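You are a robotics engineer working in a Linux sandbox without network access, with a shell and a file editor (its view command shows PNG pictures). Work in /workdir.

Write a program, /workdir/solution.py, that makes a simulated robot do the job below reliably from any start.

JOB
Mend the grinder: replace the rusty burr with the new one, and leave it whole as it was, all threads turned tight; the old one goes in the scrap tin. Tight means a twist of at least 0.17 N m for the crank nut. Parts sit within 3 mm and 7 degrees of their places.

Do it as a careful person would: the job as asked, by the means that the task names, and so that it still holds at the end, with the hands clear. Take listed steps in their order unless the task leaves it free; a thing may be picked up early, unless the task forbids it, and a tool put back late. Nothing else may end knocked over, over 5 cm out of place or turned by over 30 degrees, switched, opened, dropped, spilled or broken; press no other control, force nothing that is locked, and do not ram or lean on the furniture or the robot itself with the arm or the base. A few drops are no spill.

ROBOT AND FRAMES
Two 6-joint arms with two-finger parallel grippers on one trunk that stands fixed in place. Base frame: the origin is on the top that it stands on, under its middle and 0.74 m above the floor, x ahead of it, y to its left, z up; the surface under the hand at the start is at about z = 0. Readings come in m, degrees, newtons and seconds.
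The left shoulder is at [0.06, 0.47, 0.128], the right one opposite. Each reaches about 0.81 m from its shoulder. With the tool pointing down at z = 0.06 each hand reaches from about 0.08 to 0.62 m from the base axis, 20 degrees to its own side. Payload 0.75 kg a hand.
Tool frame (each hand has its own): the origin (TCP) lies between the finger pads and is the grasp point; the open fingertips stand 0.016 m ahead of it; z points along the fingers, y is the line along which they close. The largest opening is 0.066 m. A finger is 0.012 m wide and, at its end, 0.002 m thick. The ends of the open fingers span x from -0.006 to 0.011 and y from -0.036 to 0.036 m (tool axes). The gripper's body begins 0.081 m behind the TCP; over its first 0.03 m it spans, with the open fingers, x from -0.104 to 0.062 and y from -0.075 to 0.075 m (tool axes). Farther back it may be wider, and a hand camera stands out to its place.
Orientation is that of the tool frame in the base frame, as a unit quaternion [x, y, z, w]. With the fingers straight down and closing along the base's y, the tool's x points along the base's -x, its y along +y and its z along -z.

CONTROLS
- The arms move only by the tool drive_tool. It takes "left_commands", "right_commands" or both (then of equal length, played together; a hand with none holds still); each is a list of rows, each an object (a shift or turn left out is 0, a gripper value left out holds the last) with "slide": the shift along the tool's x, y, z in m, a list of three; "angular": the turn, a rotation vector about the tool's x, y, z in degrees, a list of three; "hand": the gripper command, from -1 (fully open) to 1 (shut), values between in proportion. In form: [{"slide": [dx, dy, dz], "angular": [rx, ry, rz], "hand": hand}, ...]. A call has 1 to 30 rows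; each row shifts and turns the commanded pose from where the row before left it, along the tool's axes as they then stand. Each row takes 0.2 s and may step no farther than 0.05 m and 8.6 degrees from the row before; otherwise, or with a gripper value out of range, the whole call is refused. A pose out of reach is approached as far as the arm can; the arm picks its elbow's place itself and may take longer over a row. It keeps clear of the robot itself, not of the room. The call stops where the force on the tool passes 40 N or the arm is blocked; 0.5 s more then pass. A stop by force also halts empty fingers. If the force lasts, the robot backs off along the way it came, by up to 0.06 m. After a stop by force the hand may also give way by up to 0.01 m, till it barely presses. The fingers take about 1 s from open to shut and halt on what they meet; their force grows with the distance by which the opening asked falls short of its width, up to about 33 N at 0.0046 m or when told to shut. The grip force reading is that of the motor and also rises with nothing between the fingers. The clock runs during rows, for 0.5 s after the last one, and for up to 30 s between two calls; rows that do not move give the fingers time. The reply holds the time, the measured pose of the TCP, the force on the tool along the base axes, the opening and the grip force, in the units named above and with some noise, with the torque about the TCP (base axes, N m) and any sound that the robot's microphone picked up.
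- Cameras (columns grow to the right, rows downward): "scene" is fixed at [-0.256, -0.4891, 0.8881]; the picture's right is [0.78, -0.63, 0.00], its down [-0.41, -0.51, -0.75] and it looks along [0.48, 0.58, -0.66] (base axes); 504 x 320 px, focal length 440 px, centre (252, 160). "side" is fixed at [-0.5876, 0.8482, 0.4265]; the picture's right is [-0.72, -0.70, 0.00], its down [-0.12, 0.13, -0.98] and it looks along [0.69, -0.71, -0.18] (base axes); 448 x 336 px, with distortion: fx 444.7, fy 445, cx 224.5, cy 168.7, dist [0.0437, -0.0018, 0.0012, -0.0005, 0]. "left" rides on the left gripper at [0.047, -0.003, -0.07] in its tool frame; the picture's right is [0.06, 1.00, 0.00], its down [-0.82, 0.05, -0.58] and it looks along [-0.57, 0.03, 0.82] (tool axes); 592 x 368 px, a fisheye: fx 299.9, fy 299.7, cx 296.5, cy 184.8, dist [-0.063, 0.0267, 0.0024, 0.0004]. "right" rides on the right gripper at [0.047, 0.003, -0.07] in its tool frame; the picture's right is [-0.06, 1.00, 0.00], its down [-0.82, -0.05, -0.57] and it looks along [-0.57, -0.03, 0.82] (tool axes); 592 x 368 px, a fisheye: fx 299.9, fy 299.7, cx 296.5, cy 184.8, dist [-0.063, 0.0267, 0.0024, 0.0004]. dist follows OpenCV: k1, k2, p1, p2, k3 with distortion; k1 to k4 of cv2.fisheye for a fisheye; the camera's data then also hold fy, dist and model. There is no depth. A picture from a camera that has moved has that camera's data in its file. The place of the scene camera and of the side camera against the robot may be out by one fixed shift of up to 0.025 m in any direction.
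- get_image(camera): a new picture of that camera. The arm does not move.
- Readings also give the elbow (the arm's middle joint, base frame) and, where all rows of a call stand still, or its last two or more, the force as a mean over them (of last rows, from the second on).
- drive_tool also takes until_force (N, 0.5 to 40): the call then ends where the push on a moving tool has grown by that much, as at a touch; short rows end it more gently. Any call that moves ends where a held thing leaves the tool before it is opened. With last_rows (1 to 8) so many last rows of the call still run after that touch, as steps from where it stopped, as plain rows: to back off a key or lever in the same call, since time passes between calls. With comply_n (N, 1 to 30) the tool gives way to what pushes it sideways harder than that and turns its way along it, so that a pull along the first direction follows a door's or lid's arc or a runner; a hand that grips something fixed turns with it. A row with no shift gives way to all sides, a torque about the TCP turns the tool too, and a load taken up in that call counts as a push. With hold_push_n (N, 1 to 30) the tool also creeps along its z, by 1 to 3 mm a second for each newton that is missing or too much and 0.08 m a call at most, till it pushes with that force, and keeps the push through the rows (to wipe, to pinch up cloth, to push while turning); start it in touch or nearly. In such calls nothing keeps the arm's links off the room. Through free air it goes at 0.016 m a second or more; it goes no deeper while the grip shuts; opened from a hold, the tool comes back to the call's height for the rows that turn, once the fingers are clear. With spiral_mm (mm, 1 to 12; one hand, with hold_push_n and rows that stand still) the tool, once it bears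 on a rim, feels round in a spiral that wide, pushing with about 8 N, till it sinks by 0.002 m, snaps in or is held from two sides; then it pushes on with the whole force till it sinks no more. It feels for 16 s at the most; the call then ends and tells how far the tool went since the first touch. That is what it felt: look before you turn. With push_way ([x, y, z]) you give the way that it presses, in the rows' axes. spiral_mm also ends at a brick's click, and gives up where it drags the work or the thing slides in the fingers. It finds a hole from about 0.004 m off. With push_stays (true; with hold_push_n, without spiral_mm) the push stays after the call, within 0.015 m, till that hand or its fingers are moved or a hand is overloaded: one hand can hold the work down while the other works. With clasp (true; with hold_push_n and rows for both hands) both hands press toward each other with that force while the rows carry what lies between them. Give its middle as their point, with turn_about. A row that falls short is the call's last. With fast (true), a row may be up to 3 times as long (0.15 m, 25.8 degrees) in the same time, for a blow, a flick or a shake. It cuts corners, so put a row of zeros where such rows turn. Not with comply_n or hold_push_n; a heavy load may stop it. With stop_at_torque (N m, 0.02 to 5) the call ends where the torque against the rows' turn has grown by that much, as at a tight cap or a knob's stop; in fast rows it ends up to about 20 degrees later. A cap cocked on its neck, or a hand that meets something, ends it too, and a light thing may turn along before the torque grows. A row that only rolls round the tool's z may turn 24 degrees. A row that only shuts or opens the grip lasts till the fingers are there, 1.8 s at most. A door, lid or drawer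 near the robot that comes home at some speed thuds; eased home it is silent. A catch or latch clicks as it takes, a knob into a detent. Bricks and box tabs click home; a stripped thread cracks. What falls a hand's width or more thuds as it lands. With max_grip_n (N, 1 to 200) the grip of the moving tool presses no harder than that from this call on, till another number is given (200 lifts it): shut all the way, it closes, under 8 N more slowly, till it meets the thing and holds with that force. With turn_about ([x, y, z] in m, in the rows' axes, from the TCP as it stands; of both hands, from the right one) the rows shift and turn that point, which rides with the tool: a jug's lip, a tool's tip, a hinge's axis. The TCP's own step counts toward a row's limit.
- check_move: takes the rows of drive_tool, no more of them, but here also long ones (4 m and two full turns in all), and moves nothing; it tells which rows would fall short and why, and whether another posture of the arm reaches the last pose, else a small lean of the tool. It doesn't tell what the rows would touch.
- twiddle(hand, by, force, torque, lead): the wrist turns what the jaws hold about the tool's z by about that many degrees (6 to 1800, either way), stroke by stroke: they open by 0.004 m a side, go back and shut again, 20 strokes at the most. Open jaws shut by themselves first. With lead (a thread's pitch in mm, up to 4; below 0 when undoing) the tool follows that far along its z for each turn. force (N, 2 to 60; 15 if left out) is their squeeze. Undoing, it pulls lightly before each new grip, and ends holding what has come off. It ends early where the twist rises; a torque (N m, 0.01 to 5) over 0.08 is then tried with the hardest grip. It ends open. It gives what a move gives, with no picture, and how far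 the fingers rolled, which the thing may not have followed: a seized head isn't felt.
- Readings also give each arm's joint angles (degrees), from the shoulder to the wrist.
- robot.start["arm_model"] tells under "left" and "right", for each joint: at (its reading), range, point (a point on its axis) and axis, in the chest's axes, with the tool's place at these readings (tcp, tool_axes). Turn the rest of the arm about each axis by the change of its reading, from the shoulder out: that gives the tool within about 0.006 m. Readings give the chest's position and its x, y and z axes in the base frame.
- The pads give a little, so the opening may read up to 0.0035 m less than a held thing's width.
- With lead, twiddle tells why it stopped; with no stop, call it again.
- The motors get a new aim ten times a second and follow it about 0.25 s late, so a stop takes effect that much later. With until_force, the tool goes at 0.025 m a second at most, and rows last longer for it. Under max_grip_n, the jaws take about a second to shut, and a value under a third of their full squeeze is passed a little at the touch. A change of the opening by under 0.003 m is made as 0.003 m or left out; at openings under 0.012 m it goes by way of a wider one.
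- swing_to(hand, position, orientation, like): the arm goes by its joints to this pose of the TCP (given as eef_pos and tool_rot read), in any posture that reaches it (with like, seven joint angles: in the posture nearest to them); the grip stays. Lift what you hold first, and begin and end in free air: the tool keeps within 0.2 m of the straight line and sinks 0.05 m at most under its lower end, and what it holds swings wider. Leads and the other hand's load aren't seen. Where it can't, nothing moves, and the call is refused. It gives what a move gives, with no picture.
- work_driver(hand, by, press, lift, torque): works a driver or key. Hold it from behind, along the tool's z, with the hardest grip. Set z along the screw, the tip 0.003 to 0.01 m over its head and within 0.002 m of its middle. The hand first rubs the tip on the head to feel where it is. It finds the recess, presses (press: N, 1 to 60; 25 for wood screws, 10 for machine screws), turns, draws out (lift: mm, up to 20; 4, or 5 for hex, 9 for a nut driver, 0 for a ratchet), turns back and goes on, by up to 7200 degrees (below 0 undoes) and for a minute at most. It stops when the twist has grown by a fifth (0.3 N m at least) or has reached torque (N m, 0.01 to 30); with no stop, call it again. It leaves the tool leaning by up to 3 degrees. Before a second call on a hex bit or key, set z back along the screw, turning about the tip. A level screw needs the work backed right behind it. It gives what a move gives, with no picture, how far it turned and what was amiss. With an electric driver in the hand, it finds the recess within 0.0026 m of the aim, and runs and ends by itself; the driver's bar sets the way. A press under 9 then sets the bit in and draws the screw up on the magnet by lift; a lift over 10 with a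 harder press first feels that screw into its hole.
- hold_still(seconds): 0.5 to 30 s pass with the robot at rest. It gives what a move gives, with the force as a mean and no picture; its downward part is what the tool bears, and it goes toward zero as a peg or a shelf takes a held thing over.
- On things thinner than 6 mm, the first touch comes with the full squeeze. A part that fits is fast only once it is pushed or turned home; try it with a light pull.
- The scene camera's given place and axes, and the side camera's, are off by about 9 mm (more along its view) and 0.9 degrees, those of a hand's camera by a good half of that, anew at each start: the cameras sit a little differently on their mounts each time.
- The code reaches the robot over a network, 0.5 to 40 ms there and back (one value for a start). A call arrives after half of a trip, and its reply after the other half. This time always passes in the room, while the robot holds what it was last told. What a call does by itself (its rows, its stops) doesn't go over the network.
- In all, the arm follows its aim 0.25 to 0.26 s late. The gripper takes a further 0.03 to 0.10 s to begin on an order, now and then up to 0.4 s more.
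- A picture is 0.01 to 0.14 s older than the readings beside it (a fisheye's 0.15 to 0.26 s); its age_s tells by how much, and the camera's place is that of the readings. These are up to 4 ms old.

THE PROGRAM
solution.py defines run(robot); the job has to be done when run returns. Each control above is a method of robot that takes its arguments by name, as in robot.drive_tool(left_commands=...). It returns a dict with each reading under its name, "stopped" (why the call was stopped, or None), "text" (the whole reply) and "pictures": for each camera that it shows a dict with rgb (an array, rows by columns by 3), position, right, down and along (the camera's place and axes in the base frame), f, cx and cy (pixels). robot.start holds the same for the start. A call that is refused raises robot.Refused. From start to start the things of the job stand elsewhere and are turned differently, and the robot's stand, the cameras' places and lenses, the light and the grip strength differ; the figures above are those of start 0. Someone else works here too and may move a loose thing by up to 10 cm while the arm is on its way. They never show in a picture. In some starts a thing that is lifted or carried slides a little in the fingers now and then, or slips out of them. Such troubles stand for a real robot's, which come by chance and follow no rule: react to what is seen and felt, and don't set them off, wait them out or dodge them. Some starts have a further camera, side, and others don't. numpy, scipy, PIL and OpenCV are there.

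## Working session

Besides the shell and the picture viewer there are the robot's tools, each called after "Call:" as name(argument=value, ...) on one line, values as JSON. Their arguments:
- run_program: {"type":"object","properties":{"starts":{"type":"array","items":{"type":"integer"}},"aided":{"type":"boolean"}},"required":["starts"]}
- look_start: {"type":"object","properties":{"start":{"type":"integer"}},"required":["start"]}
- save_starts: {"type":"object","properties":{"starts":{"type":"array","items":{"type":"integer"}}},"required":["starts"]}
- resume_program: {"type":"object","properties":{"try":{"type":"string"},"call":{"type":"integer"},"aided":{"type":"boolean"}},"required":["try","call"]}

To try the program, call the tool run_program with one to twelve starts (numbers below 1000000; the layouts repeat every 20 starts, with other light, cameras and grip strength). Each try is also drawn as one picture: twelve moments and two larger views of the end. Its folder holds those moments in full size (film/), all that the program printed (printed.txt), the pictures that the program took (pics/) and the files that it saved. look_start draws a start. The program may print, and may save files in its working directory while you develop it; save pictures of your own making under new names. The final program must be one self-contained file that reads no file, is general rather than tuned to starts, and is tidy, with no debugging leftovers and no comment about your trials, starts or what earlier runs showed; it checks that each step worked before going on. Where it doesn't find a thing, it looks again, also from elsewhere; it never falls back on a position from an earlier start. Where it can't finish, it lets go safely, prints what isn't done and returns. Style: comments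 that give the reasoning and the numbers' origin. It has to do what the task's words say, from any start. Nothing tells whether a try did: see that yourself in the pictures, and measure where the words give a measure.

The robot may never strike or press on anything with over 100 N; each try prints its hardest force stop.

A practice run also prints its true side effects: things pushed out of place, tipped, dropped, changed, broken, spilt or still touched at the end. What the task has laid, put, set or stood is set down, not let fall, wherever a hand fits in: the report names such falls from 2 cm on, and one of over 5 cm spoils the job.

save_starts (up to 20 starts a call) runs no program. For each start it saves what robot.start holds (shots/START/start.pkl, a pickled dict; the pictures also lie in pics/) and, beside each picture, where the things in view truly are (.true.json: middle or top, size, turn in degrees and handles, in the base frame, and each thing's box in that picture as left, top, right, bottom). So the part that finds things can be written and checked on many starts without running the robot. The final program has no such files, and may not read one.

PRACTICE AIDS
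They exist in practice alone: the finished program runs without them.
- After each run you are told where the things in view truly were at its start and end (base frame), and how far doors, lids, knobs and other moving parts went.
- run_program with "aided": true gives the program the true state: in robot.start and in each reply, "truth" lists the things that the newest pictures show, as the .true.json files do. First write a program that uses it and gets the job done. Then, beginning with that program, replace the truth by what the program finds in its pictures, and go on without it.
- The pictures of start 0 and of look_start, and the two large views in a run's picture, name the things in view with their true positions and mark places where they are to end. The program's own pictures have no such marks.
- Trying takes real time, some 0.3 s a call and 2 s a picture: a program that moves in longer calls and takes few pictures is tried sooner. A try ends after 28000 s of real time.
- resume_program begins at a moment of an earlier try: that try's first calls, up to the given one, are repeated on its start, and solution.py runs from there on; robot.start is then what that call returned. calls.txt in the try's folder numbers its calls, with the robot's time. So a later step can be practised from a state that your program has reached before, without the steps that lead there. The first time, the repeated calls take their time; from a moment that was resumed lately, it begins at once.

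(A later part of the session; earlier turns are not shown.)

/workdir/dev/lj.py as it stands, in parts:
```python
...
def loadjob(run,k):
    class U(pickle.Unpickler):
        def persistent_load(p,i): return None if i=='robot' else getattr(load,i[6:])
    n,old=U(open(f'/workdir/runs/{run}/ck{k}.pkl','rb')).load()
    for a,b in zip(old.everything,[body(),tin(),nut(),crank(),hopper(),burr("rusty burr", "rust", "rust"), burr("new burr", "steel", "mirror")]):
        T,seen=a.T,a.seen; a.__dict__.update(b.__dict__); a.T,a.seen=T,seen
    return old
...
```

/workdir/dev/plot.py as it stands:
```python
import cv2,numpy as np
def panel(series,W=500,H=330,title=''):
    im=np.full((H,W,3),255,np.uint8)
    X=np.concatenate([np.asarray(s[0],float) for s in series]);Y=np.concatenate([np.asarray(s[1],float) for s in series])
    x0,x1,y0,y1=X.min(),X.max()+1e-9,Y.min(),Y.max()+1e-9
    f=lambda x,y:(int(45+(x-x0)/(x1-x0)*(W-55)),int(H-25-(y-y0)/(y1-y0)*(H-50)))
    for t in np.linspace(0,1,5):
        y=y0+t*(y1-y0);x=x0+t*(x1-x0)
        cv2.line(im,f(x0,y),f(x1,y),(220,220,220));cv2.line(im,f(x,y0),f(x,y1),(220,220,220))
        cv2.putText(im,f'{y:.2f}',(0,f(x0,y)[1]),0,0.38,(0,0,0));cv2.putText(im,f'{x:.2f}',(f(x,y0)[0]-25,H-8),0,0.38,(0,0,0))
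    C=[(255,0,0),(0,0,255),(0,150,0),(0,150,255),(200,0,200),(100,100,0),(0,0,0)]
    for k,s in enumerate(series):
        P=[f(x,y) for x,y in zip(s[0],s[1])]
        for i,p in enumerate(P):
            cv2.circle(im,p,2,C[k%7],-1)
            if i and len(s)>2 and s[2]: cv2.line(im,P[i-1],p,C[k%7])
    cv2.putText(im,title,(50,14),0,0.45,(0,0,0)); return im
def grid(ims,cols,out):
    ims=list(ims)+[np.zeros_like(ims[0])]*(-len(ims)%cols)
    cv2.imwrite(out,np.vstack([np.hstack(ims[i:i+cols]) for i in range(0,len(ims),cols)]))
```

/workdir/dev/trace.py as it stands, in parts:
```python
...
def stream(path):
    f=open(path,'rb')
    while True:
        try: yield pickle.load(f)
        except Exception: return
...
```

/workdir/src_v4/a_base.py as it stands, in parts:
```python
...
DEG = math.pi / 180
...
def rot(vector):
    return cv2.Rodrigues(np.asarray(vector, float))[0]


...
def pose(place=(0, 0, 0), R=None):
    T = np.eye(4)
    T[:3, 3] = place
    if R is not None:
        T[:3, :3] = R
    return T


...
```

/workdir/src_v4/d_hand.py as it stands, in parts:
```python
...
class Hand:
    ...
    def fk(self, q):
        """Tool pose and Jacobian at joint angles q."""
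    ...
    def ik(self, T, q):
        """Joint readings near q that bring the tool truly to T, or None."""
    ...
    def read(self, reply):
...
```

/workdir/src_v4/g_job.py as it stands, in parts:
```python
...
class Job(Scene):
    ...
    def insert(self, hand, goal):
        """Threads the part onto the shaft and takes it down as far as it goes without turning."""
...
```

```bash
cd /workdir && cat dev/lj.py dev/load.py | head -60; cat > /tmp/p.py <<'E'
import sys; sys.path.insert(0,'/workdir/dev')
from load import *
import pickle, numpy as np
np.set_printoptions(suppress=True,precision=2,linewidth=200)
def show(run,a,b,side):
    f=open(f'/workdir/runs/{run}/log.pkl','rb'); i=0
    while True:
        try: n,k,r=pickle.load(f)
        except EOFError: break
        if a<=i<=b:
            rows=k.get(side+'_commands',[])
            s=np.sum([x.get('slide',[0,0,0]) for x in rows],0)*1000 if rows else 0
            an=np.sum([x.get('angular',[0,0,0]) for x in rows],0) if rows else 0
            t=[t for t in r.get('truth') or [] if t['name']=='crank nut']
            print(i,n,len(rows),s,an,[x['hand'] for x in rows if 'hand' in x],'|',np.array(r[side+'_eef_pos'])*1000,np.array(r[side+'_joint angles'])[[0,1,3,4,5,6]],r[side+'_wrist_force'],r[side+'_gripper_width'], t and (t[0].get('centre'),t[0].get('tilt')))
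        i+=1
show('031_start44',98,126,'left')
print()
show('031_start50',93,108,'right')
E
python3 /tmp/p.py
```

```text
import sys; sys.path.insert(0,'/workdir/dev')
from load import *
import load
def loadjob(run,k):
    class U(pickle.Unpickler):
        def persistent_load(p,i): return None if i=='robot' else getattr(load,i[6:])
    n,old=U(open(f'/workdir/runs/{run}/ck{k}.pkl','rb')).load()
    for a,b in zip(old.everything,[body(),tin(),nut(),crank(),hopper(),burr("rusty burr", "rust", "rust"), burr("new burr", "steel", "mirror")]):
        T,seen=a.T,a.seen; a.__dict__.update(b.__dict__); a.T,a.seen=T,seen
    return old
def views(run):
    P=pictures(run); cams={}
    for f in stream(f'/workdir/runs/{run}/fits.pkl'): cams[f['pic']]=f['cam']
    out={}
    for i in cams:
        if i: v=View(P[i][0]); v.T=cams[i]; out[i]=v
    return out
def topmap(v,z,x=(-0.15,0.3),y=(0.25,0.7),cell=0.0006):
    X,Y=np.meshgrid(np.arange(x[1],x[0],-cell),np.arange(y[1],y[0],-cell),indexing='ij')
    px=v.project(apply(inv(v.T),np.dstack([X,Y,0*X+z])))
    im=cv2.remap(np.clip(v.rgb[:,:,::-1]*1.6,0,255).astype(np.uint8),px[...,0].astype(np.float32),px[...,1].astype(np.float32),cv2.INTER_LINEAR)
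    return im,(lambda p:(int((y[1]-p[1])/cell),int((x[1]-p[0])/cell)))
import glob,pickle,sys
import numpy as np
np.set_printoptions(suppress=True,precision=2,linewidth=200)
exec(compile(open('/workdir/dev/debug.py').read()+''.join(open(f).read() for f in sorted(glob.glob('/workdir/src/*.py'))),'core','exec'))
from plot import grid
def draw(view,sets,s=2,crop=None,gain=1,text=None):
    im=cv2.resize(np.clip(view.rgb[:,:,::-1]*gain,0,255).astype(np.uint8),None,fx=s,fy=s,interpolation=cv2.INTER_CUBIC)
    for uv,c in sets:
        for u in uv: cv2.circle(im,tuple(np.round(((u+0.5)*s-0.5)*8).astype(int)),8,c,-1,cv2.LINE_AA,3)
    if view.fisheye: im=im[::-1,::-1]
    if crop: im=im[int(crop[1]*s):int(crop[3]*s),int(crop[0]*s):int(crop[2]*s)]
    im=np.ascontiguousarray(im)
    if text: cv2.putText(im,text,(3,14),0,0.5,(0,255,255),1)
    return im
def marks(view,edge):
    if len(edge.pixels)==0: return []
    off,sure=find_edges(view,edge,2); g=(sure>0)&(np.abs(off)<1.2)
    return [(edge.pixels[g],(255,255,0)),(edge.pixels[~g],(255,0,255))]
def shots(path,cam=None):
    L=pickle.load(open(path+'/log.pkl','rb')); out=[]; last=L[0][2]
    for n,k,r in L:
        if n=='note' : continue
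        if 'left_eef_pos' in r: last=r
        if n=='get_image' and (cam is None or k['camera']==cam): out.append((View(r['pictures'][k['camera']]),last,k['camera'],r.get('truth')))
    return L[0][2],out
def read_pose(r,cam): return pose(r[cam+'_eef_pos'],Rotation.from_quat(r[cam+'_tool_rot']).as_matrix())

def stream(path):
    f=open(path,'rb')
    while True:
        try: yield pickle.load(f)
        except (EOFError,pickle.UnpicklingError): return
def pictures(run):
    out=[None]; last=None
    for n,k,r in stream(f'/workdir/runs/{run}/log.pkl'):
        if 'left_eef_pos' in r: last=r
        if n=='get_image': out.append((r['pictures'][k['camera']],k['camera'],last,r.get('truth')))
    return out
98 drive_tool 29 [ 0.21  0.46 -0.  ] [  -0.26    0.01 -319.64] [] | [241.4  -5.8 201.2] [ 69.5  32.5  47.4  -1.   99.3 159.2] [4.6, -13.5, 3.4] 0.0234 ([0.245, 0.0, 0.194], 0)
99 drive_tool 1 [ 1.95  2.34 15.59] [-0.93 -1.74  1.17] [] | [241.5  -5.8 201.1] [ 69.5  32.5  47.5  -1.   99.3 159.2] [-0.3, -0.8, 3.8] 0.0234 ([0.245, 0.0, 0.194], 0)
100 drive_tool 1 [0 0 0] [0 0 0] [-0.09090909090909083] | [242.1  -5.9 201.4] [ 69.5  32.5  47.5  -1.1  99.3 159.1] [-1.2, 1.4, -0.9] 0.0363 ([0.245, 0.0, 0.194], 0)
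101 drive_tool 18 [-0.08 -0.5   0.  ] [  0.26  -0.01 319.08] [] | [242.1  -6.2 196.2] [  69.5   33.1   47.6   -1.1   99.3 -159.6] [-2.3, 7.8, -2.2] 0.0363 ([0.245, 0.0, 0.194], 0)
102 drive_tool 1 [ 0.3  -2.66 -8.44] [-0.31  0.86 -0.29] [] | [241.9  -5.7 199.5] [  69.5   33.1   46.9   -1.1   99.9 -159.9] [-2.6, 7.2, -4.3] 0.0363 ([0.245, 0.0, 0.194], 0)
103 drive_tool 1 [-0.02 -0.73 -4.24] [-0.25  0.5  -0.46] [] | [241.3  -6.8 201.2] [  69.5   33.    46.6   -0.8  100.  -159.9] [0.3, -1.4, -1.8] 0.0363 ([0.245, 0.0, 0.194], 0)
104 drive_tool 1 [-0.45 -1.89 -2.55] [ 0.1   0.24 -0.37] [] | [243.   -6.6 201.5] [  69.4   33.    46.6   -0.9   99.8 -159.9] [1.0, -6.7, -0.1] 0.0363 ([0.245, 0.0, 0.194], 0)
105 drive_tool 1 [0 0 0] [0 0 0] [1.0] | [243.1  -6.4 201.6] [  69.4   33.    46.6   -1.    99.8 -159.9] [1.8, -3.9, 0.0] 0.0237 ([0.245, 0.0, 0.194], 0)
106 drive_tool 29 [ 0.21  0.46 -0.  ] [  -0.26    0.01 -319.41] [] | [241.7  -6.3 206.6] [ 69.5  32.4  46.7  -0.9  99.7 159.3] [-3.3, 4.7, -4.6] 0.0237 ([0.245, 0.001, 0.199], 1)
107 drive_tool 5 [ 3.52 -1.14  3.99] [-0.49 -1.35 -0.02] [] | [242.7  -7.7 206.5] [ 69.4  34.5  43.1  -0.9 102.6 159.5] [-6.0, 15.4, -6.6] 0.0237 ([0.246, 0.0, 0.2], 2)
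108 drive_tool 1 [1.57 3.9  6.19] [-0.55 -0.88  1.06] [] | [242.3  -7.8 203.3] [ 69.5  34.9  43.   -1.  102.8 159.5] [-4.7, 12.7, -5.4] 0.0237 ([0.245, 0.0, 0.196], 2)
109 drive_tool 1 [0 0 0] [0 0 0] [-0.09090909090909083] | [242.2  -8.4 203. ] [ 69.5  34.9  43.   -1.  102.6 159.5] [-2.2, 5.5, -2.7] 0.0357 ([0.245, 0.0, 0.194], 0)
110 drive_tool 18 [-0.08 -0.5   0.  ] [  0.26  -0.01 319.37] [] | [242.2  -8.6 203. ] [  69.5   35.1   42.7   -1.   102.8 -159.7] [-4.0, 10.5, -4.0] 0.0357 ([0.245, 0.0, 0.194], 0)
111 drive_tool 1 [-1.81 -2.63 -2.04] [-0.08  0.23 -0.2 ] [] | [242.   -8.3 196.9] [  69.5   35.1   43.8   -1.   102.1 -160. ] [4.9, -14.6, 4.8] 0.0357 ([0.245, 0.0, 0.194], 0)
112 drive_tool 1 [-2.   -2.3  -7.55] [-0.37  1.02 -0.16] [] | [242.   -6.5 203.3] [  69.4   33.8   45.    -0.9  101.3 -160. ] [4.2, -13.4, 4.6] 0.0357 ([0.245, 0.0, 0.194], 0)
113 drive_tool 1 [0 0 0] [0 0 0] [1.0] | [242.6  -5.7 203.3] [  69.4   33.7   45.    -0.9  101.4 -160. ] [1.7, -5.9, 0.3] 0.0234 ([0.245, 0.0, 0.195], 0)
114 drive_tool 29 [ 0.21  0.46 -0.  ] [  -0.26    0.01 -320.  ] [] | [242.3  -4.1 211.6] [ 69.3  33.   44.6  -0.8 101.9 159.4] [0.1, 2.0, 0.4] 0.0234 ([0.245, -0.002, 0.198], 17)
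115 drive_tool 5 [ 2.89 -1.02 -1.52] [-0.38 -1.01 -0.03] [] | [242.5  -4.4 211.9] [ 69.3  34.3  42.3  -0.8 104.  159.5] [-2.5, 9.7, -4.1] 0.0234 ([0.246, -0.002, 0.198], 18)
116 drive_tool 1 [-0.23  2.48  5.76] [-0.3  -0.61  0.87] [] | [242.1  -4.6 211.2] [ 69.3  34.4  42.4  -0.9 103.9 159.5] [2.7, -6.0, 9.6] 0.0234 ([0.245, -0.002, 0.197], 18)
117 drive_tool 1 [0 0 0] [0 0 0] [-0.09090909090909083] | [242.2  -5.  211.3] [ 69.4  34.3  42.4  -0.9 103.7 159.5] [1.2, -5.6, 2.5] 0.0363 ([0.245, 0.0, 0.194], 0)
118 drive_tool 18 [-0.08 -0.5   0.  ] [  0.26  -0.01 319.38] [] | [241.8  -5.3 205.2] [  69.3   35.1   42.2   -0.8  104.1 -160. ] [-3.7, 6.7, -3.0] 0.0363 ([0.245, 0.0, 0.194], 0)
119 drive_tool 1 [ 0.49 -0.47  0.86] [ 0.04  0.4  -0.04] [] | [242.8  -7.2 205.3] [  69.3   35.1   42.2   -0.8  103.5 -160. ] [1.6, -6.0, 3.2] 0.0363 ([0.245, 0.0, 0.194], 0)
120 drive_tool 1 [-0.78 -0.82 -0.91] [-0.15  0.81 -0.02] [] | [244.1  -7.1 198.6] [  69.3   34.7   44.2   -1.2  101.8 -160. ] [5.6, -15.2, 5.1] 0.0363 ([0.245, 0.0, 0.194], 0)
121 drive_tool 1 [-3.23  2.35 -5.89] [-0.54  0.75  0.34] [] | [242.3  -5.4 203.4] [  69.4   33.4   45.5   -0.9  101.1 -160. ] [6.1, -15.1, 4.6] 0.0363 ([0.245, 0.0, 0.194], 0)
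122 drive_tool 1 [0 0 0] [0 0 0] [1.0] | [241.9  -5.3 204.3] [  69.4   32.9   46.3   -1.   100.4 -160. ] [6.1, -13.2, 2.2] 0.0237 ([0.245, 0.0, 0.195], 0)
123 drive_tool 29 [ 0.21  0.46 -0.  ] [  -0.26    0.01 -320.  ] [] | [241.8  -5.1 204.2] [  69.4   32.8   46.4   -1.   100.4 -154. ] [-0.2, -3.2, 0.6] 0.0237 ([0.245, 0.0, 0.194], 0)
124 swing_to 0 0 0 [] | [241.9  -5.1 204.2] [  69.4   32.8   46.4   -1.   100.4 -154.1] [0.1, 1.2, 7.6] 0.0237 ([0.245, 0.0, 0.194], 0)
125 drive_tool 5 [  2.71   1.15 -11.85] [-0.27  0.53 -0.05] [] | [241.9  -5.4 204. ] [  69.4   34.8   42.9   -1.   103.5 -154.1] [-6.9, 18.8, -0.8] 0.0237 ([0.245, 0.0, 0.194], 0)
126 drive_tool 1 [-1.29  0.19  6.32] [ 0.59 -1.21  0.33] [] | [241.9  -5.4 204. ] [  69.4   34.9   42.9   -1.   103.5 -154.1] [-4.8, 12.3, 0.5] 0.0237 ([0.245, 0.0, 0.194], 0)

93 drive_tool 29 [-0.05  0.21  0.  ] [  -0.25   -0.01 -320.  ] [] | [239.2   5.6 204.4] [  68.2   30.9   49.7    3.    97.3 -159.3] [-0.6, -0.9, 1.8] 0.0236 ([0.245, 0.0, 0.194], 0)
94 drive_tool 1 [1.45 1.61 1.97] [-0.34 -0.35  0.92] [] | [239.2   5.5 204.4] [  68.2   30.9   49.7    3.    97.3 -159.2] [-2.7, -5.5, -0.4] 0.0236 ([0.245, 0.0, 0.194], 0)
95 drive_tool 1 [0 0 0] [0 0 0] [-0.09090909090909083] | [239.3   5.5 204.3] [  68.2   30.9   49.7    3.    97.3 -159.1] [-1.4, -3.8, -0.6] 0.0353 ([0.245, 0.0, 0.194], 0)
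96 drive_tool 18 [ 0.11 -0.18 -0.  ] [  0.25   0.01 319.24] [] | [240.4   5.9 203.1] [ 68.2  31.3  49.2   2.8  97.7 160. ] [-0.5, -2.0, 0.5] 0.0353 ([0.245, 0.0, 0.194], 0)
97 drive_tool 1 [0 0 0] [0 0 0] [1.0] | [239.5   6.1 203. ] [ 68.3  31.3  49.2   2.8  97.7 160.2] [-2.9, -7.7, -0.4] 0.0236 ([0.245, 0.0, 0.194], 0)
98 drive_tool 29 [-0.05  0.21  0.  ] [  -0.25   -0.01 -320.  ] [] | [239.9   6.3 203.3] [  68.2   31.3   49.2    2.8   97.6 -159.4] [-1.4, -1.3, 0.9] 0.0236 ([0.245, 0.0, 0.195], 1)
99 drive_tool 5 [ 2.17 -0.98 -4.97] [-0.2  -0.49 -0.11] [] | [239.7   6.7 207.1] [  68.2   32.5   46.4    2.9  100.1 -159.6] [-5.6, -12.1, -4.9] 0.0236 ([0.245, 0.001, 0.198], 2)
100 drive_tool 1 [-1.11  0.52  2.36] [-0.27 -0.45  0.44] [] | [239.7   6.8 207.1] [  68.2   32.6   46.3    2.9  100.1 -159.5] [1.3, -0.4, 1.9] 0.0236 ([0.245, 0.001, 0.198], 2)
101 drive_tool 1 [0 0 0] [0 0 0] [-0.09090909090909083] | [239.9   7.2 206.9] [  68.2   32.6   46.4    2.9  100.  -159.4] [-0.1, -0.5, 1.1] 0.0357 ([0.245, 0.0, 0.194], 0)
102 drive_tool 18 [ 0.11 -0.18 -0.  ] [  0.25   0.01 319.56] [] | [240.4   7.7 204.9] [ 68.2  33.1  45.9   2.9 100.3 160. ] [-0.8, -0.9, 0.7] 0.0357 ([0.245, 0.0, 0.194], 0)
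103 drive_tool 1 [-1.59 -0.74 -2.17] [-0.23  0.63  0.02] [] | [240.7   7.6 198.6] [ 68.2  33.1  47.    2.8  99.5 160.4] [5.7, 12.5, 4.2] 0.0357 ([0.245, 0.0, 0.194], 0)
104 drive_tool 1 [-1.44 -1.49 -8.16] [-0.3   1.21 -0.39] [] | [239.6   5.6 206.5] [ 68.2  31.5  48.4   2.8  98.6 160.2] [6.1, 12.7, 3.8] 0.0357 ([0.245, 0.0, 0.194], 0)
105 drive_tool 1 [0 0 0] [0 0 0] [1.0] | [239.5   5.4 206.3] [ 68.2  31.4  48.5   2.8  98.6 160.1] [3.6, 8.7, 1.1] 0.0232 ([0.245, 0.0, 0.195], 0)
106 drive_tool 29 [-0.05  0.21  0.  ] [  -0.25   -0.01 -319.66] [] | [238.8   5.1 207. ] [  68.3   31.3   48.6    2.9   98.5 -159.5] [0.8, 2.8, 0.3] 0.0232 ([0.245, 0.0, 0.196], 0)
107 drive_tool 5 [ 3.06 -0.75  4.36] [-0.56 -1.5  -0.06] [] | [239.4   6.1 210.7] [  68.2   32.8   45.3    3.   101.1 -159.6] [-5.3, -13.1, -5.8] 0.0232 ([0.245, 0.001, 0.199], 1)
108 drive_tool 1 [-0.16  0.59  2.5 ] [-0.21 -0.45  0.5 ] [] | [239.4   6.2 210.5] [  68.2   33.    44.9    3.   101.5 -159.4] [-1.7, -4.4, -1.3] 0.0232 ([0.245, 0.001, 0.199], 1)
```

```bash
cd /workdir && cat > /tmp/p.py <<'E'
import sys; sys.path.insert(0,'/workdir/dev')
from load import *
import pickle, numpy as np
np.set_printoptions(suppress=True,precision=1,linewidth=200)
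def show(run,a,b,only=True):
    f=open(f'/workdir/runs/{run}/log.pkl','rb'); i=0; last=None
    while True:
        try: n,k,r=pickle.load(f)
        except EOFError: break
        if a<=i<=b:
            side='left' if 'left_commands' in k or k.get('hand')=='left' else 'right'
            rows=k.get(side+'_commands',[])
            t=[t for t in r.get('truth') or [] if t['name']=='crank nut']
            t=t and (t[0].get('centre'),t[0].get('yaw'),t[0].get('tilt'))
            if side+'_eef_pos' in r and (t!=last or r[side+'_gripper_width']<0.03 or not only):
                s=np.sum([x.get('slide',[0,0,0]) for x in rows],0)*1000 if rows else 0
                an=np.sum([x.get('angular',[0,0,0]) for x in rows],0)[2] if rows else 0
                print(i,side[0],n[:5],len(rows),s,round(an),'|',np.array(r[side+'_eef_pos'])*1000,r[side+'_joint angles'][6],r[side+'_wrist_force'],r[side+'_ft_torque'],r[side+'_gripper_width'],t,(r.get('stopped') or '')[:60])
            last=t or last
        i+=1
if __name__=='__main__': show(sys.argv[1],int(sys.argv[2]),int(sys.argv[3]))
E
cp /tmp/p.py dev/calls.py; python3 dev/calls.py 031_start50 130 295
```

```text
130 r drive 1 [0 0 0] 0 | [239.5   6.6 206.8] 160.0 [1.5, 5.4, 3.9] [-0.12, 0.01, 0.04] 0.0236 ([0.245, 0.0, 0.194], 9.0, 0) 
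131 r drive 29 [-0.1  0.2  0. ] -320 | [239.9   6.1 206.9] -159.6 [-1.2, -0.8, 0.0] [0.03, -0.02, -0.08] 0.0236 ([0.245, 0.0, 0.195], -31.0, 1) 
132 r drive 5 [ 1.6 -0.7 -3.7] 0 | [240.7   6.6 210.7] -159.6 [-5.5, -12.8, -6.0] [0.09, 0.01, 0.01] 0.0236 ([0.246, 0.0, 0.199], -31.0, 1) 
133 r drive 1 [-0.9 -0.5  2.4] 0 | [240.7   6.9 210.8] -159.4 [-2.4, -5.7, -1.8] [0.05, 0.01, 0.13] 0.0236 ([0.246, 0.0, 0.199], -31.0, 1) 
134 r drive 1 [0 0 0] 0 | [240.7   6.9 210.7] -159.4 [-3.9, -6.8, -2.1] [0.03, 0.04, -0.03] 0.0357 ([0.245, 0.0, 0.194], -33.0, 0) 
139 r drive 1 [0 0 0] 0 | [239.6   6.3 207. ] 160.1 [6.5, 13.9, 3.7] [-0.05, 0.04, 0.1] 0.0239 ([0.245, 0.0, 0.195], -33.0, 0) 
140 r drive 29 [-0.1  0.2  0. ] -320 | [239.7   5.5 209.3] -159.3 [-0.2, -0.6, -3.9] [0.15, -0.02, -0.09] 0.0239 ([0.245, -0.001, 0.197], -74.0, 1) 
141 r drive 5 [ 3.5 -1.   3. ] 0 | [240.4   6.6 212. ] -159.3 [-1.1, -0.6, 0.3] [-0.14, 0.0, -0.07] 0.0239 ([0.246, 0.0, 0.2], -73.0, 1) 
142 r drive 1 [-0.8 -1.3  3.5] 1 | [240.3   6.7 211.9] -159.2 [-0.5, -1.4, 2.0] [-0.09, 0.05, 0.06] 0.0239 ([0.245, 0.001, 0.2], -74.0, 1) 
143 r drive 1 [0 0 0] 0 | [240.5   7.1 211.8] -159.2 [-1.8, -2.3, 1.3] [-0.07, 0.09, 0.0] 0.0357 ([0.245, 0.0, 0.194], -74.0, 0) 
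148 r drive 1 [0 0 0] 0 | [239.6   6.  206.7] 160.1 [5.4, 13.4, 3.7] [-0.11, -0.02, 0.07] 0.0232 ([0.245, 0.0, 0.195], -74.0, 0) 
149 r drive 29 [-0.1  0.2  0. ] -320 | [239.2   7.7 206.7] 154.9 [-1.0, -3.0, -0.1] [0.15, 0.02, 0.12] 0.0236 ([0.245, 0.0, 0.194], -80.0, 0) stopped in row 3 (right hand): the torque grew by the amount
150 r swing 0 0 0 | [239.3   7.7 206.6] 155.0 [-1.1, -2.7, 6.8] [0.06, -0.03, 0.03] 0.0236 ([0.245, 0.0, 0.194], -80.0, 0) 
151 r drive 5 [  2.6   0.5 -12.9] 0 | [239.4   8.  206.4] 155.0 [-6.0, -14.4, -1.9] [0.16, -0.16, 0.01] 0.0236 ([0.245, 0.0, 0.194], -80.0, 0) 
152 r drive 1 [-1.2 -0.4  6.3] 0 | [239.5   8.1 206.4] 155.0 [-0.4, -1.7, 3.4] [-0.02, -0.14, 0.0] 0.0236 ([0.245, 0.0, 0.194], -80.0, 0) 
183 l drive 1 [0 0 0] 0 | [237.3  -9.1 202.5] -8.3 [-2.7, 6.1, 0.0] [-0.07, -0.02, 0.01] 0.0239 ([0.245, 0.0, 0.194], -80.0, 0) 
184 l drive 7 [ 0.  0. -0.] -24 | [237.1  -8.9 202.5] 14.3 [0.3, -2.9, 5.1] [0.18, 0.05, -0.5] 0.0232 ([0.245, 0.0, 0.195], -72.0, 0) 
185 l drive 15 [ 0.1  0.3 -0. ] -144 | [219.4 -15.9 201.4] 92.7 [2.2, -7.9, 3.1] [0.09, 0.06, 0.0] 0.0 ([0.245, 0.0, 0.195], -72.0, 0) stopped in row 8 (left hand): the held thing left the tool; 
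186 l swing 0 0 0 | [218.7 -16.3 198.8] 92.7 [-1.1, 0.2, 3.7] [0.04, 0.0, 0.0] 0.0 ([0.245, 0.0, 0.195], -72.0, 0) 
187 l drive 1 [ 0.8 -0.3 -5.3] 0 | [217.9 -16.8 196.9] 92.7 [0.2, -2.2, 2.7] [0.11, -0.01, 0.01] 0.0 ([0.245, 0.0, 0.195], -72.0, 0) 
188 l drive 1 [0 0 0] 0 | [218.8 -15.3 196.1] 92.7 [-4.4, 12.0, -4.3] [-0.08, 0.0, -0.04] 0.0239 ([0.245, 0.0, 0.195], -72.0, 0) 
189 l drive 6 [  0.8  -0.1 -24.2] 0 | [218.1 -15.9 221.4] 92.7 [-5.4, 13.9, -5.4] [-0.06, -0.04, -0.08] 0.0239 ([0.245, 0.0, 0.195], -72.0, 0) 
190 l drive 24 [ 42.3  77.5 -15.6] 91 | [209.9  75.1 223. ] -3.1 [2.4, -6.8, 1.9] [0.11, 0.04, 0.06] 0.0239 ([0.245, 0.0, 0.195], -72.0, 0) 
193 l drive 8 [ 23.8 -30.4   6.7] -14 | [176.   80.5 206.9] 27.2 [2.4, -6.0, 1.4] [0.14, 0.04, -0.03] 0.0239 ([0.245, 0.0, 0.195], -72.0, 0) 
196 l drive 18 [-26.8  93.8   2.2] 50 | [273.9  73.4 220.2] -59.5 [-5.3, 6.2, -2.5] [-0.03, 0.0, 0.14] 0.0239 ([0.245, 0.0, 0.195], -72.0, 0) 
199 l drive 14 [46.7 77.5 -6.6] -58 | [349.6 131.9 215.2] -3.4 [-6.0, 7.8, -3.7] [-0.08, -0.05, -0.11] 0.0239 ([0.245, 0.0, 0.195], -72.0, 0) 
217 l drive 1 [0 0 0] 0 | [236.6  -8.6 203.2] 6.6 [-4.0, 11.9, -0.6] [-0.09, 0.08, -0.07] 0.0232 ([0.245, 0.0, 0.195], -72.0, 0) 
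218 l drive 7 [ 0.  0. -0.] -24 | [234.6  -7.4 203.4] 29.5 [-1.6, 5.1, 3.2] [-0.03, 0.0, -0.28] 0.0232 ([0.245, 0.0, 0.195], -72.0, 0) 
219 l drive 13 [ 0.1  0.2 -0. ] -129 | [224.9  -9.2 204.4] 67.5 [0.3, -1.9, -0.1] [-0.16, 0.01, 0.11] 0.0175 ([0.245, 0.0, 0.195], -73.0, 0) stopped in row 5 (left hand): the force on the tool passed i
220 l swing 0 0 0 | [225.1  -9.2 204.3] 67.5 [-1.2, 2.3, 6.7] [-0.09, -0.08, -0.03] 0.0175 ([0.245, 0.0, 0.194], -73.0, 0) 
221 l drive 1 [ -0.6   0.5 -11.5] 0 | [224.9  -9.2 204.5] 67.5 [3.0, -8.0, 6.8] [0.14, 0.0, 0.04] 0.0175 ([0.245, 0.0, 0.194], -73.0, 0) 
222 l drive 1 [0 0 0] 0 | [225.1  -9.8 203.8] 67.5 [2.5, -9.3, 3.8] [0.08, 0.08, 0.06] 0.0414 ([0.245, 0.0, 0.195], -73.0, 0) 
255 r drive 1 [0 0 0] 0 | [239.6   6.4 204.9] 11.3 [1.8, 4.5, 0.2] [0.0, 0.12, -0.08] 0.0232 ([0.245, 0.0, 0.195], -73.0, 0) 
256 r drive 7 [-0.  0.  0.] -24 | [239.3   2.1 204.8] -12.0 [-1.7, -2.6, 1.0] [-0.04, -0.02, -0.28] 0.0232 ([0.245, 0.0, 0.195], -72.0, 0) 
257 r drive 15 [-0.   0.1  0. ] -147 | [255.9  -3.5 205. ] -81.0 [0.6, 0.6, 0.6] [-0.02, 0.02, 0.09] 0.0 ([0.245, 0.0, 0.195], -72.0, 0) stopped in row 7 (right hand): the held thing left the tool;
258 r swing 0 0 0 | [256.7  -3.6 202.5] -81.0 [0.6, -0.2, 4.7] [0.02, 0.07, 0.02] 0.0 ([0.245, 0.0, 0.195], -72.0, 0) 
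259 r drive 1 [ 2.9 -1.2 -8.2] 0 | [257.2  -3.6 202.1] -81.0 [-1.2, -1.9, -1.1] [-0.02, 0.07, -0.04] 0.0 ([0.245, 0.0, 0.195], -72.0, 0) 
260 r drive 1 [0 0 0] 0 | [257.5  -3.9 202.1] -81.0 [-0.4, -1.0, -0.8] [-0.08, 0.05, -0.05] 0.0239 ([0.245, 0.0, 0.195], -72.0, 0) 
261 r drive 6 [ -0.9  -1.6 -26.6] -1 | [257.9  -3.6 229.7] -81.3 [-5.0, -12.2, -6.4] [0.04, -0.01, -0.08] 0.0239 ([0.245, 0.0, 0.195], -72.0, 0) 
262 r drive 17 [-10.1  36.  -11. ] 69 | [225.2 -11.6 235. ] -10.6 [5.6, 11.2, 4.2] [-0.01, 0.04, 0.06] 0.0239 ([0.245, 0.0, 0.195], -72.0, 0) 
263 r drive 16 [27.4 19.7  3.6] 63 | [188.3 -20.3 229.9] 60.5 [1.1, 2.0, -1.0] [0.04, 0.05, 0.09] 0.0239 ([0.245, 0.0, 0.195], -72.0, 0) 
264 r hold_ 0 0 0 | [188.2 -20.3 230. ] 60.5 [1.2, 2.8, -0.7] [0.09, 0.06, 0.09] 0.0239 ([0.245, 0.0, 0.195], -72.0, 0) 
266 r drive 16 [-38.4 -46.6 -13.6] -58 | [246.1 -32.5 247. ] -11.3 [1.4, 5.2, 0.1] [0.06, -0.13, -0.08] 0.0239 ([0.245, 0.0, 0.195], -72.0, 0) 
267 r drive 15 [ 26.3 -49.7  20. ] -53 | [299.5 -43.8 223.8] -78.0 [-4.8, -6.3, -2.9] [-0.09, -0.02, -0.04] 0.0239 ([0.245, 0.0, 0.195], -72.0, 0) 
268 r hold_ 0 0 0 | [299.6 -43.7 223.9] -78.0 [-5.5, -5.2, -2.4] [-0.11, -0.03, -0.08] 0.0239 ([0.245, 0.0, 0.195], -72.0, 0) 
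270 r drive 28 [-10.3  97.6   4.1] 100 | [193.  -25.2 230.2] 49.0 [-1.9, -8.9, -4.7] [0.04, 0.03, 0.04] 0.0239 ([0.245, 0.0, 0.195], -72.0, 0) 
271 r hold_ 0 0 0 | [192.9 -25.1 230.3] 49.0 [-1.7, -8.9, -3.1] [0.06, 0.03, 0.08] 0.0239 ([0.245, 0.0, 0.195], -72.0, 0) 
273 r drive 13 [184.5 -75.2  -8.1] -47 | [ 120.  -214.6  212.2] 0.8 [2.8, 4.9, 2.0] [0.02, -0.09, -0.07] 0.0239 ([0.245, 0.0, 0.195], -72.0, 0) 
274 r hold_ 0 0 0 | [ 119.9 -214.7  212.1] 0.8 [1.5, 5.2, 2.7] [0.02, -0.08, -0.08] 0.0239 ([0.245, 0.0, 0.195], -72.0, 0) 
288 r drive 1 [0 0 0] 0 | [239.3   6.1 203.8] -18.5 [-2.6, -6.7, 0.6] [0.07, -0.04, -0.02] 0.0236 ([0.245, 0.0, 0.195], -72.0, 0) 
289 r drive 7 [-0.  0.  0.] -24 | [239.4   6.7 204.5] -42.0 [3.1, 7.3, 3.9] [-0.13, 0.1, -0.05] 0.0236 ([0.245, 0.0, 0.195], -49.0, 1) 
290 r drive 12 [-0.   0.1  0. ] -118 | [239.2   5.8 204.7] -159.6 [-0.7, -2.7, -0.3] [0.0, -0.11, -0.1] 0.0236 ([0.245, 0.0, 0.196], 69.0, 2) 
291 r drive 5 [ 0.1 -0.2 -4.8] 0 | [239.5   4.5 214.6] -159.9 [-4.0, -11.8, -6.2] [0.08, 0.03, -0.03] 0.0236 ([0.245, -0.001, 0.206], 69.0, 2) 
292 r drive 1 [0 0 0] 0 | [239.5   4.6 214.6] -159.9 [-4.9, -12.0, -5.0] [0.09, 0.04, -0.05] 0.0236 ([0.245, -0.001, 0.206], 69.0, 2) 
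293 r drive 3 [-1.   0.  -6.7] 0 | [239.1   3.8 221.9] -159.9 [-5.5, -11.9, -5.3] [0.1, 0.02, 0.02] 0.0236 ([0.245, -0.002, 0.213], 69.0, 2) 
294 r hold_ 0 0 0 | [239.1   3.9 221.9] -159.9 [-4.0, -12.2, -5.1] [0.09, 0.03, -0.03] 0.0236 ([0.245, -0.001, 0.213], 69.0, 2) 
```

```bash
cd /workdir && cat > dev/lags.py <<'E'
import sys; sys.path.insert(0,'/workdir/dev')
from lj import *
def lags(run,side):
    job=loadjob(run,0); h=job.hands[side=='right']; h.offset=np.zeros(6)
    cmd=None
    for i,(n,k,r) in enumerate(stream(f'/workdir/runs/{run}/log.pkl')):
        if side+'_eef_pos' not in r: continue
        before=h.q.copy(); h.read(r)
        if n=='start' or n=='swing_to' and k['hand']==side:
            cmd=h.q.copy() if n=='start' else before.copy(); continue
        rows=k.get(side+'_commands')
        if not rows: continue
        T=h.fk(cmd)[0]; c0=cmd.copy()
        for x in rows:
            T=T@pose(x.get('slide',[0,0,0]),rot(np.radians(x.get('angular',[0,0,0]))))
            q=h.ik(T,cmd); last=cmd; cmd=q if q is not None else cmd
        yield i,len(rows),c0,cmd,before,h.q.copy(),r,h
if __name__=='__main__':
    for i,n,c0,c,b,q,r,h in lags(sys.argv[1],sys.argv[2]):
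        if int(sys.argv[3])<=i<=int(sys.argv[4]):
            print(i,n,'q',q[1:3]/DEG,'dcmd',(c-c0)[1:3]/DEG,'dq',(q-b)[1:3]/DEG,'lag',(c-q)[:5]/DEG,r[sys.argv[2]+'_gripper_width'])
E
python3 dev/lags.py 031_start44 left 33 110; python3 - <<'E'
import sys; sys.path.insert(0,'/workdir/dev')
from lj import *
for k in range(0,9):
    j=loadjob('031_start44',k); print(k,[h.sag/DEG for h in j.hands])
E
```

```text
34 13 q [ 6.61 85.78] dcmd [15.07 14.74] dq [15.05 13.98] lag [-0.25 -0.48 -1.01  0.06  0.  ] 0.066
37 1 q [ 6.65 85.72] dcmd [0. 0.] dq [-0.   -0.01] lag [-0.23 -0.51 -0.96  0.06  0.  ] 0.066
38 10 q [ 0.15 93.41] dcmd [-7.1   8.34] dq [-6.5   7.69] lag [ 0.16 -1.12 -0.31  0.3  -0.26] 0.066
41 7 q [32.69 43.6 ] dcmd [ 33.35 -51.02] dq [ 32.54 -49.82] lag [ 0.47 -0.3  -1.52 -0.22  0.17] 0.066
44 1 q [32.68 43.62] dcmd [0. 0.] dq [-0.01  0.03] lag [ 0.41 -0.3  -1.54  0.11  0.14] 0.048
45 4 q [32.77 47.22] dcmd [-0.78  5.23] dq [0.09 3.6 ] lag [ 0.27 -1.16  0.1   0.24 -0.24] 0.048
46 1 q [32.76 48.83] dcmd [-0.23  1.03] dq [-0.01  1.61] lag [ 0.29 -1.38 -0.48  0.09  0.29] 0.048
47 1 q [32.74 48.81] dcmd [-0.52  0.  ] dq [-0.02 -0.02] lag [ 0.24 -1.89 -0.46 -0.16 -0.12] 0.048
48 1 q [32.56 48.8 ] dcmd [-0.49  0.  ] dq [-0.18 -0.01] lag [ 0.26 -2.19 -0.45 -0.13 -0.35] 0.048
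49 1 q [32.05 48.86] dcmd [-0.31  0.  ] dq [-0.51  0.06] lag [ 0.25 -1.99 -0.5   0.07 -0.08] 0.048
50 1 q [32.3  48.94] dcmd [ 1.84 -0.37] dq [0.25 0.09] lag [ 0.08 -0.4  -0.96 -0.04 -0.02] 0.048
51 1 q [32.36 48.86] dcmd [0. 0.] dq [ 0.06 -0.08] lag [ 0.08 -0.46 -0.88  0.    0.14] 0.036
52 3 q [32.38 48.86] dcmd [-0. -0.] dq [ 0.01 -0.01] lag [ 0.07 -0.48 -0.87 -0.    0.15] 0.036
53 1 q [32.39 48.83] dcmd [-0.32  0.  ] dq [ 0.01 -0.02] lag [ 0.08 -0.81 -0.85  0.15 -0.01] 0.036
54 1 q [32.41 48.83] dcmd [0. 0.] dq [ 0.02 -0.  ] lag [ 0.03 -0.83 -0.84  0.07 -0.09] 0.0231
55 7 q [32.57 48.54] dcmd [-0.  0.] dq [ 0.16 -0.29] lag [ 0.02 -0.99 -0.56  0.05 -0.34] 0.0231
56 14 q [32.52 48.55] dcmd [ 0. -0.] dq [-0.06  0.01] lag [ 0.05 -0.94 -0.57 -0.03 -0.12] 0.0231
57 1 q [32.53 48.55] dcmd [ 0.79 -0.3 ] dq [0.01 0.  ] lag [ 0.09 -0.16 -0.87 -0.01  0.1 ] 0.0231
58 1 q [32.49 48.61] dcmd [0. 0.] dq [-0.03  0.06] lag [ 0.08 -0.13 -0.93 -0.02  0.13] 0.0363
59 18 q [33.1  48.54] dcmd [ 0. -0.] dq [ 0.6  -0.07] lag [ 0.1  -0.73 -0.86  0.06  0.2 ] 0.0363
60 1 q [33.12 48.42] dcmd [-0.84  0.  ] dq [ 0.02 -0.12] lag [ 0.07 -1.58 -0.73  0.08 -0.18] 0.0363
61 1 q [33.09 47.73] dcmd [-0.79  0.  ] dq [-0.03 -0.69] lag [-0.16 -2.34 -0.05 -0.01 -0.82] 0.0363
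62 1 q [32.98 47.72] dcmd [0. 0.] dq [-0.11 -0.01] lag [-0.18 -2.24 -0.04  0.2  -0.52] 0.0234
63 29 q [32.31 48.58] dcmd [ 0. -0.] dq [-0.67  0.86] lag [-0.2  -1.57 -0.9  -0.1   0.31] 0.0234
64 1 q [32.42 48.41] dcmd [1.42 0.03] dq [ 0.11 -0.17] lag [ 0.08 -0.25 -0.7   0.01 -0.02] 0.0234
65 1 q [32.42 48.42] dcmd [0. 0.] dq [-0.  0.] lag [ 0.07 -0.25 -0.71  0.   -0.02] 0.0363
66 18 q [33.2  48.01] dcmd [ 0. -0.] dq [ 0.78 -0.41] lag [ 0.08 -1.03 -0.3   0.11 -0.22] 0.0363
67 1 q [33.18 48.01] dcmd [-1.01  0.5 ] dq [-0.01  0.  ] lag [-0.22 -2.03  0.2   0.14 -0.13] 0.0363
68 1 q [32.7  48.03] dcmd [-1.04  0.57] dq [-0.48  0.02] lag [-0.33 -2.58  0.76  0.13 -0.21] 0.0363
69 1 q [32.6  48.12] dcmd [0. 0.] dq [-0.1   0.09] lag [-0.26 -2.48  0.66  0.13 -0.2 ] 0.0237
70 29 q [31.73 49.41] dcmd [ 0. -0.] dq [-0.88  1.29] lag [-0.24 -1.6  -0.62 -0.09  1.03] 0.0237
71 1 q [31.74 49.38] dcmd [ 1.46 -0.25] dq [ 0.02 -0.03] lag [ 0.05 -0.16 -0.85  0.09  0.09] 0.0237
72 1 q [31.71 49.43] dcmd [0. 0.] dq [-0.03  0.06] lag [ 0.06 -0.13 -0.91  0.07  0.15] 0.0357
73 18 q [32.47 49.01] dcmd [ 0. -0.] dq [ 0.76 -0.43] lag [ 0.1  -0.89 -0.48  0.1   0.16] 0.0357
74 1 q [32.48 48.98] dcmd [-0.66  0.  ] dq [ 0.01 -0.03] lag [ 0.06 -1.55 -0.45  0.11 -0.14] 0.0357
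75 1 q [32.17 48.99] dcmd [-0.59 -0.83] dq [-0.3   0.02] lag [-0.19 -1.85 -1.29  0.11 -0.04] 0.0357
76 1 q [32.1  49.02] dcmd [0. 0.] dq [-0.08  0.03] lag [-0.08 -1.77 -1.33 -0.01  0.04] 0.0231
77 29 q [31.91 49.05] dcmd [ 0. -0.] dq [-0.18  0.03] lag [-0.13 -1.58 -1.35 -0.08  0.11] 0.0231
78 1 q [31.89 49.1 ] dcmd [1.44 0.47] dq [-0.02  0.05] lag [ 0.09 -0.12 -0.93 -0.02  0.14] 0.0231
79 1 q [31.89 49.11] dcmd [0. 0.] dq [-0.  0.] lag [ 0.08 -0.12 -0.94 -0.02  0.14] 0.0363
80 18 q [32.43 49.04] dcmd [ 0. -0.] dq [ 0.54 -0.07] lag [ 0.08 -0.66 -0.87  0.02 -0.19] 0.0363
81 1 q [32.41 48.4 ] dcmd [-0.6  -0.54] dq [-0.02 -0.64] lag [ 0.05 -1.24 -0.78 -0.16 -0.25] 0.0363
82 1 q [32.42 48.35] dcmd [-0.47  0.43] dq [ 0.01 -0.05] lag [ 0.06 -1.71 -0.29 -0.1  -0.23] 0.0363
83 1 q [32.42 48.36] dcmd [0. 0.] dq [-0.    0.01] lag [-0.01 -1.71 -0.3  -0.12 -0.24] 0.0237
84 29 q [31.99 48.91] dcmd [ 0. -0.] dq [-0.43  0.55] lag [-0.06 -1.28 -0.85 -0.04  0.37] 0.0237
85 1 q [32.04 48.83] dcmd [ 1.14 -0.03] dq [ 0.05 -0.08] lag [ 0.07 -0.2  -0.8   0.02  0.02] 0.0237
86 1 q [32.03 48.9 ] dcmd [0. 0.] dq [-0.02  0.07] lag [ 0.09 -0.18 -0.87  0.13  0.35] 0.0357
87 18 q [32.66 48.5 ] dcmd [ 0. -0.] dq [ 0.63 -0.39] lag [ 0.09 -0.81 -0.48  0.02 -0.28] 0.0357
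88 1 q [32.69 47.89] dcmd [-0.7  -0.81] dq [ 0.03 -0.61] lag [-0.2  -1.54 -0.67  0.12 -0.16] 0.0357
89 1 q [32.27 48.19] dcmd [-0.67  0.53] dq [-0.42  0.29] lag [-0.19 -1.79 -0.44 -0.05  0.37] 0.0357
90 1 q [32.2  48.24] dcmd [0. 0.] dq [-0.07  0.05] lag [-0.18 -1.72 -0.49 -0.14 -0.09] 0.0234
91 29 q [32.04 48.3 ] dcmd [ 0. -0.] dq [-0.17  0.06] lag [-0.14 -1.55 -0.56 -0.14  0.01] 0.0234
92 1 q [32.07 48.25] dcmd [ 1.41 -0.33] dq [ 0.04 -0.05] lag [ 0.06 -0.18 -0.84  0.04  0.06] 0.0234
93 1 q [32.04 48.31] dcmd [0. 0.] dq [-0.03  0.05] lag [ 0.05 -0.14 -0.89  0.05  0.11] 0.0354
94 18 q [32.75 48.13] dcmd [ 0. -0.] dq [ 0.71 -0.18] lag [ 0.04 -0.86 -0.71 -0.08 -0.01] 0.0354
95 1 q [32.74 48.1 ] dcmd [-0.66 -0.61] dq [-0.01 -0.03] lag [ 0.04 -1.51 -1.29 -0.31  0.11] 0.0354
96 1 q [32.49 47.91] dcmd [-0.61 -0.16] dq [-0.25 -0.19] lag [ 0.12 -1.86 -1.26 -0.38  0.1 ] 0.0354
97 1 q [32.48 47.8 ] dcmd [0. 0.] dq [-0.   -0.11] lag [ 0.03 -1.86 -1.15 -0.39  0.11] 0.0234
98 29 q [32.54 47.48] dcmd [ 0. -0.] dq [ 0.06 -0.31] lag [-0.11 -1.91 -0.83 -0.26 -0.14] 0.0234
99 1 q [32.52 47.54] dcmd [ 1.77 -0.05] dq [-0.02  0.05] lag [ 0.08 -0.12 -0.94 -0.02  0.15] 0.0234
100 1 q [32.52 47.49] dcmd [0. 0.] dq [ 0.   -0.05] lag [ 0.09 -0.12 -0.89  0.12  0.16] 0.0363
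101 18 q [33.05 47.58] dcmd [ 0. -0.] dq [0.53 0.09] lag [ 0.09 -0.65 -0.99  0.12  0.14] 0.0363
102 1 q [33.06 46.93] dcmd [-0.74 -0.35] dq [ 0.01 -0.66] lag [-0.18 -1.4  -0.68  0.1  -0.31] 0.0363
103 1 q [33.05 46.6 ] dcmd [-0.47  0.  ] dq [-0.01 -0.32] lag [-0.27 -1.87 -0.36 -0.12 -0.43] 0.0363
104 1 q [33.01 46.62] dcmd [-0.42  0.23] dq [-0.04  0.01] lag [-0.25 -2.25 -0.15 -0.17 -0.28] 0.0363
105 1 q [33.   46.63] dcmd [0. 0.] dq [-0.02  0.01] lag [-0.26 -2.23 -0.16 -0.1  -0.3 ] 0.0237
106 29 q [32.39 46.71] dcmd [ 0. -0.] dq [-0.61  0.08] lag [-0.36 -1.62 -0.24 -0.21 -0.18] 0.0237
107 5 q [34.49 43.09] dcmd [ 2.74 -4.01] dq [ 2.1  -3.62] lag [-0.31 -0.98 -0.63 -0.21 -0.34] 0.0237
108 1 q [34.9 43. ] dcmd [ 0.85 -0.26] dq [ 0.41 -0.08] lag [-0.02 -0.55 -0.81  0.11 -0.13] 0.0237
109 1 q [34.91 43.04] dcmd [0. 0.] dq [0.01 0.03] lag [-0.05 -0.55 -0.84  0.1   0.06] 0.0357
110 18 q [35.08 42.74] dcmd [ 0. -0.] dq [ 0.17 -0.3 ] lag [-0.05 -0.72 -0.54  0.1  -0.15] 0.0357
0 [array([0., 0., 0., 0., 0., 0.]), array([0., 0., 0., 0., 0., 0.])]
1 [array([ 0.12, -0.33, -0.36, -0.15, -0.  , -0.05]), array([ 0.01, -0.77, -0.34,  0.01, -0.21, -0.01])]
2 [array([ 0.01, -0.62, -0.64,  0.1 , -0.18, -0.02]), array([-0.39, -1.37, -0.04,  0.35, -0.  ,  0.17])]
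3 [array([ 0.04, -0.76, -0.83,  0.13, -0.01,  0.12]), array([-0.63, -0.53, -0.41,  0.35, -0.05,  0.41])]
4 [array([ 0.03, -0.5 , -0.77,  0.17, -0.04,  0.1 ]), array([-0.63, -0.53, -0.41,  0.35, -0.05,  0.41])]
5 [array([-0.2 , -0.27, -0.8 ,  0.17,  0.04, -0.04]), array([-0.64, -1.38, -0.23, -0.14,  0.36,  0.33])]
6 [array([-0.16, -1.03, -0.74,  0.07, -0.08,  0.2 ]), array([-0.88, -1.03, -0.36,  0.01,  0.06,  0.71])]
7 [array([-0.01, -0.94, -1.17, -0.01,  0.32,  0.08]), array([-0.88, -1.03, -0.36,  0.01,  0.06,  0.71])]
8 [array([ 0.21, -1.12, -0.54, -0.07,  0.09,  0.25]), array([-0.88, -1.03, -0.36,  0.01,  0.06,  0.71])]
```

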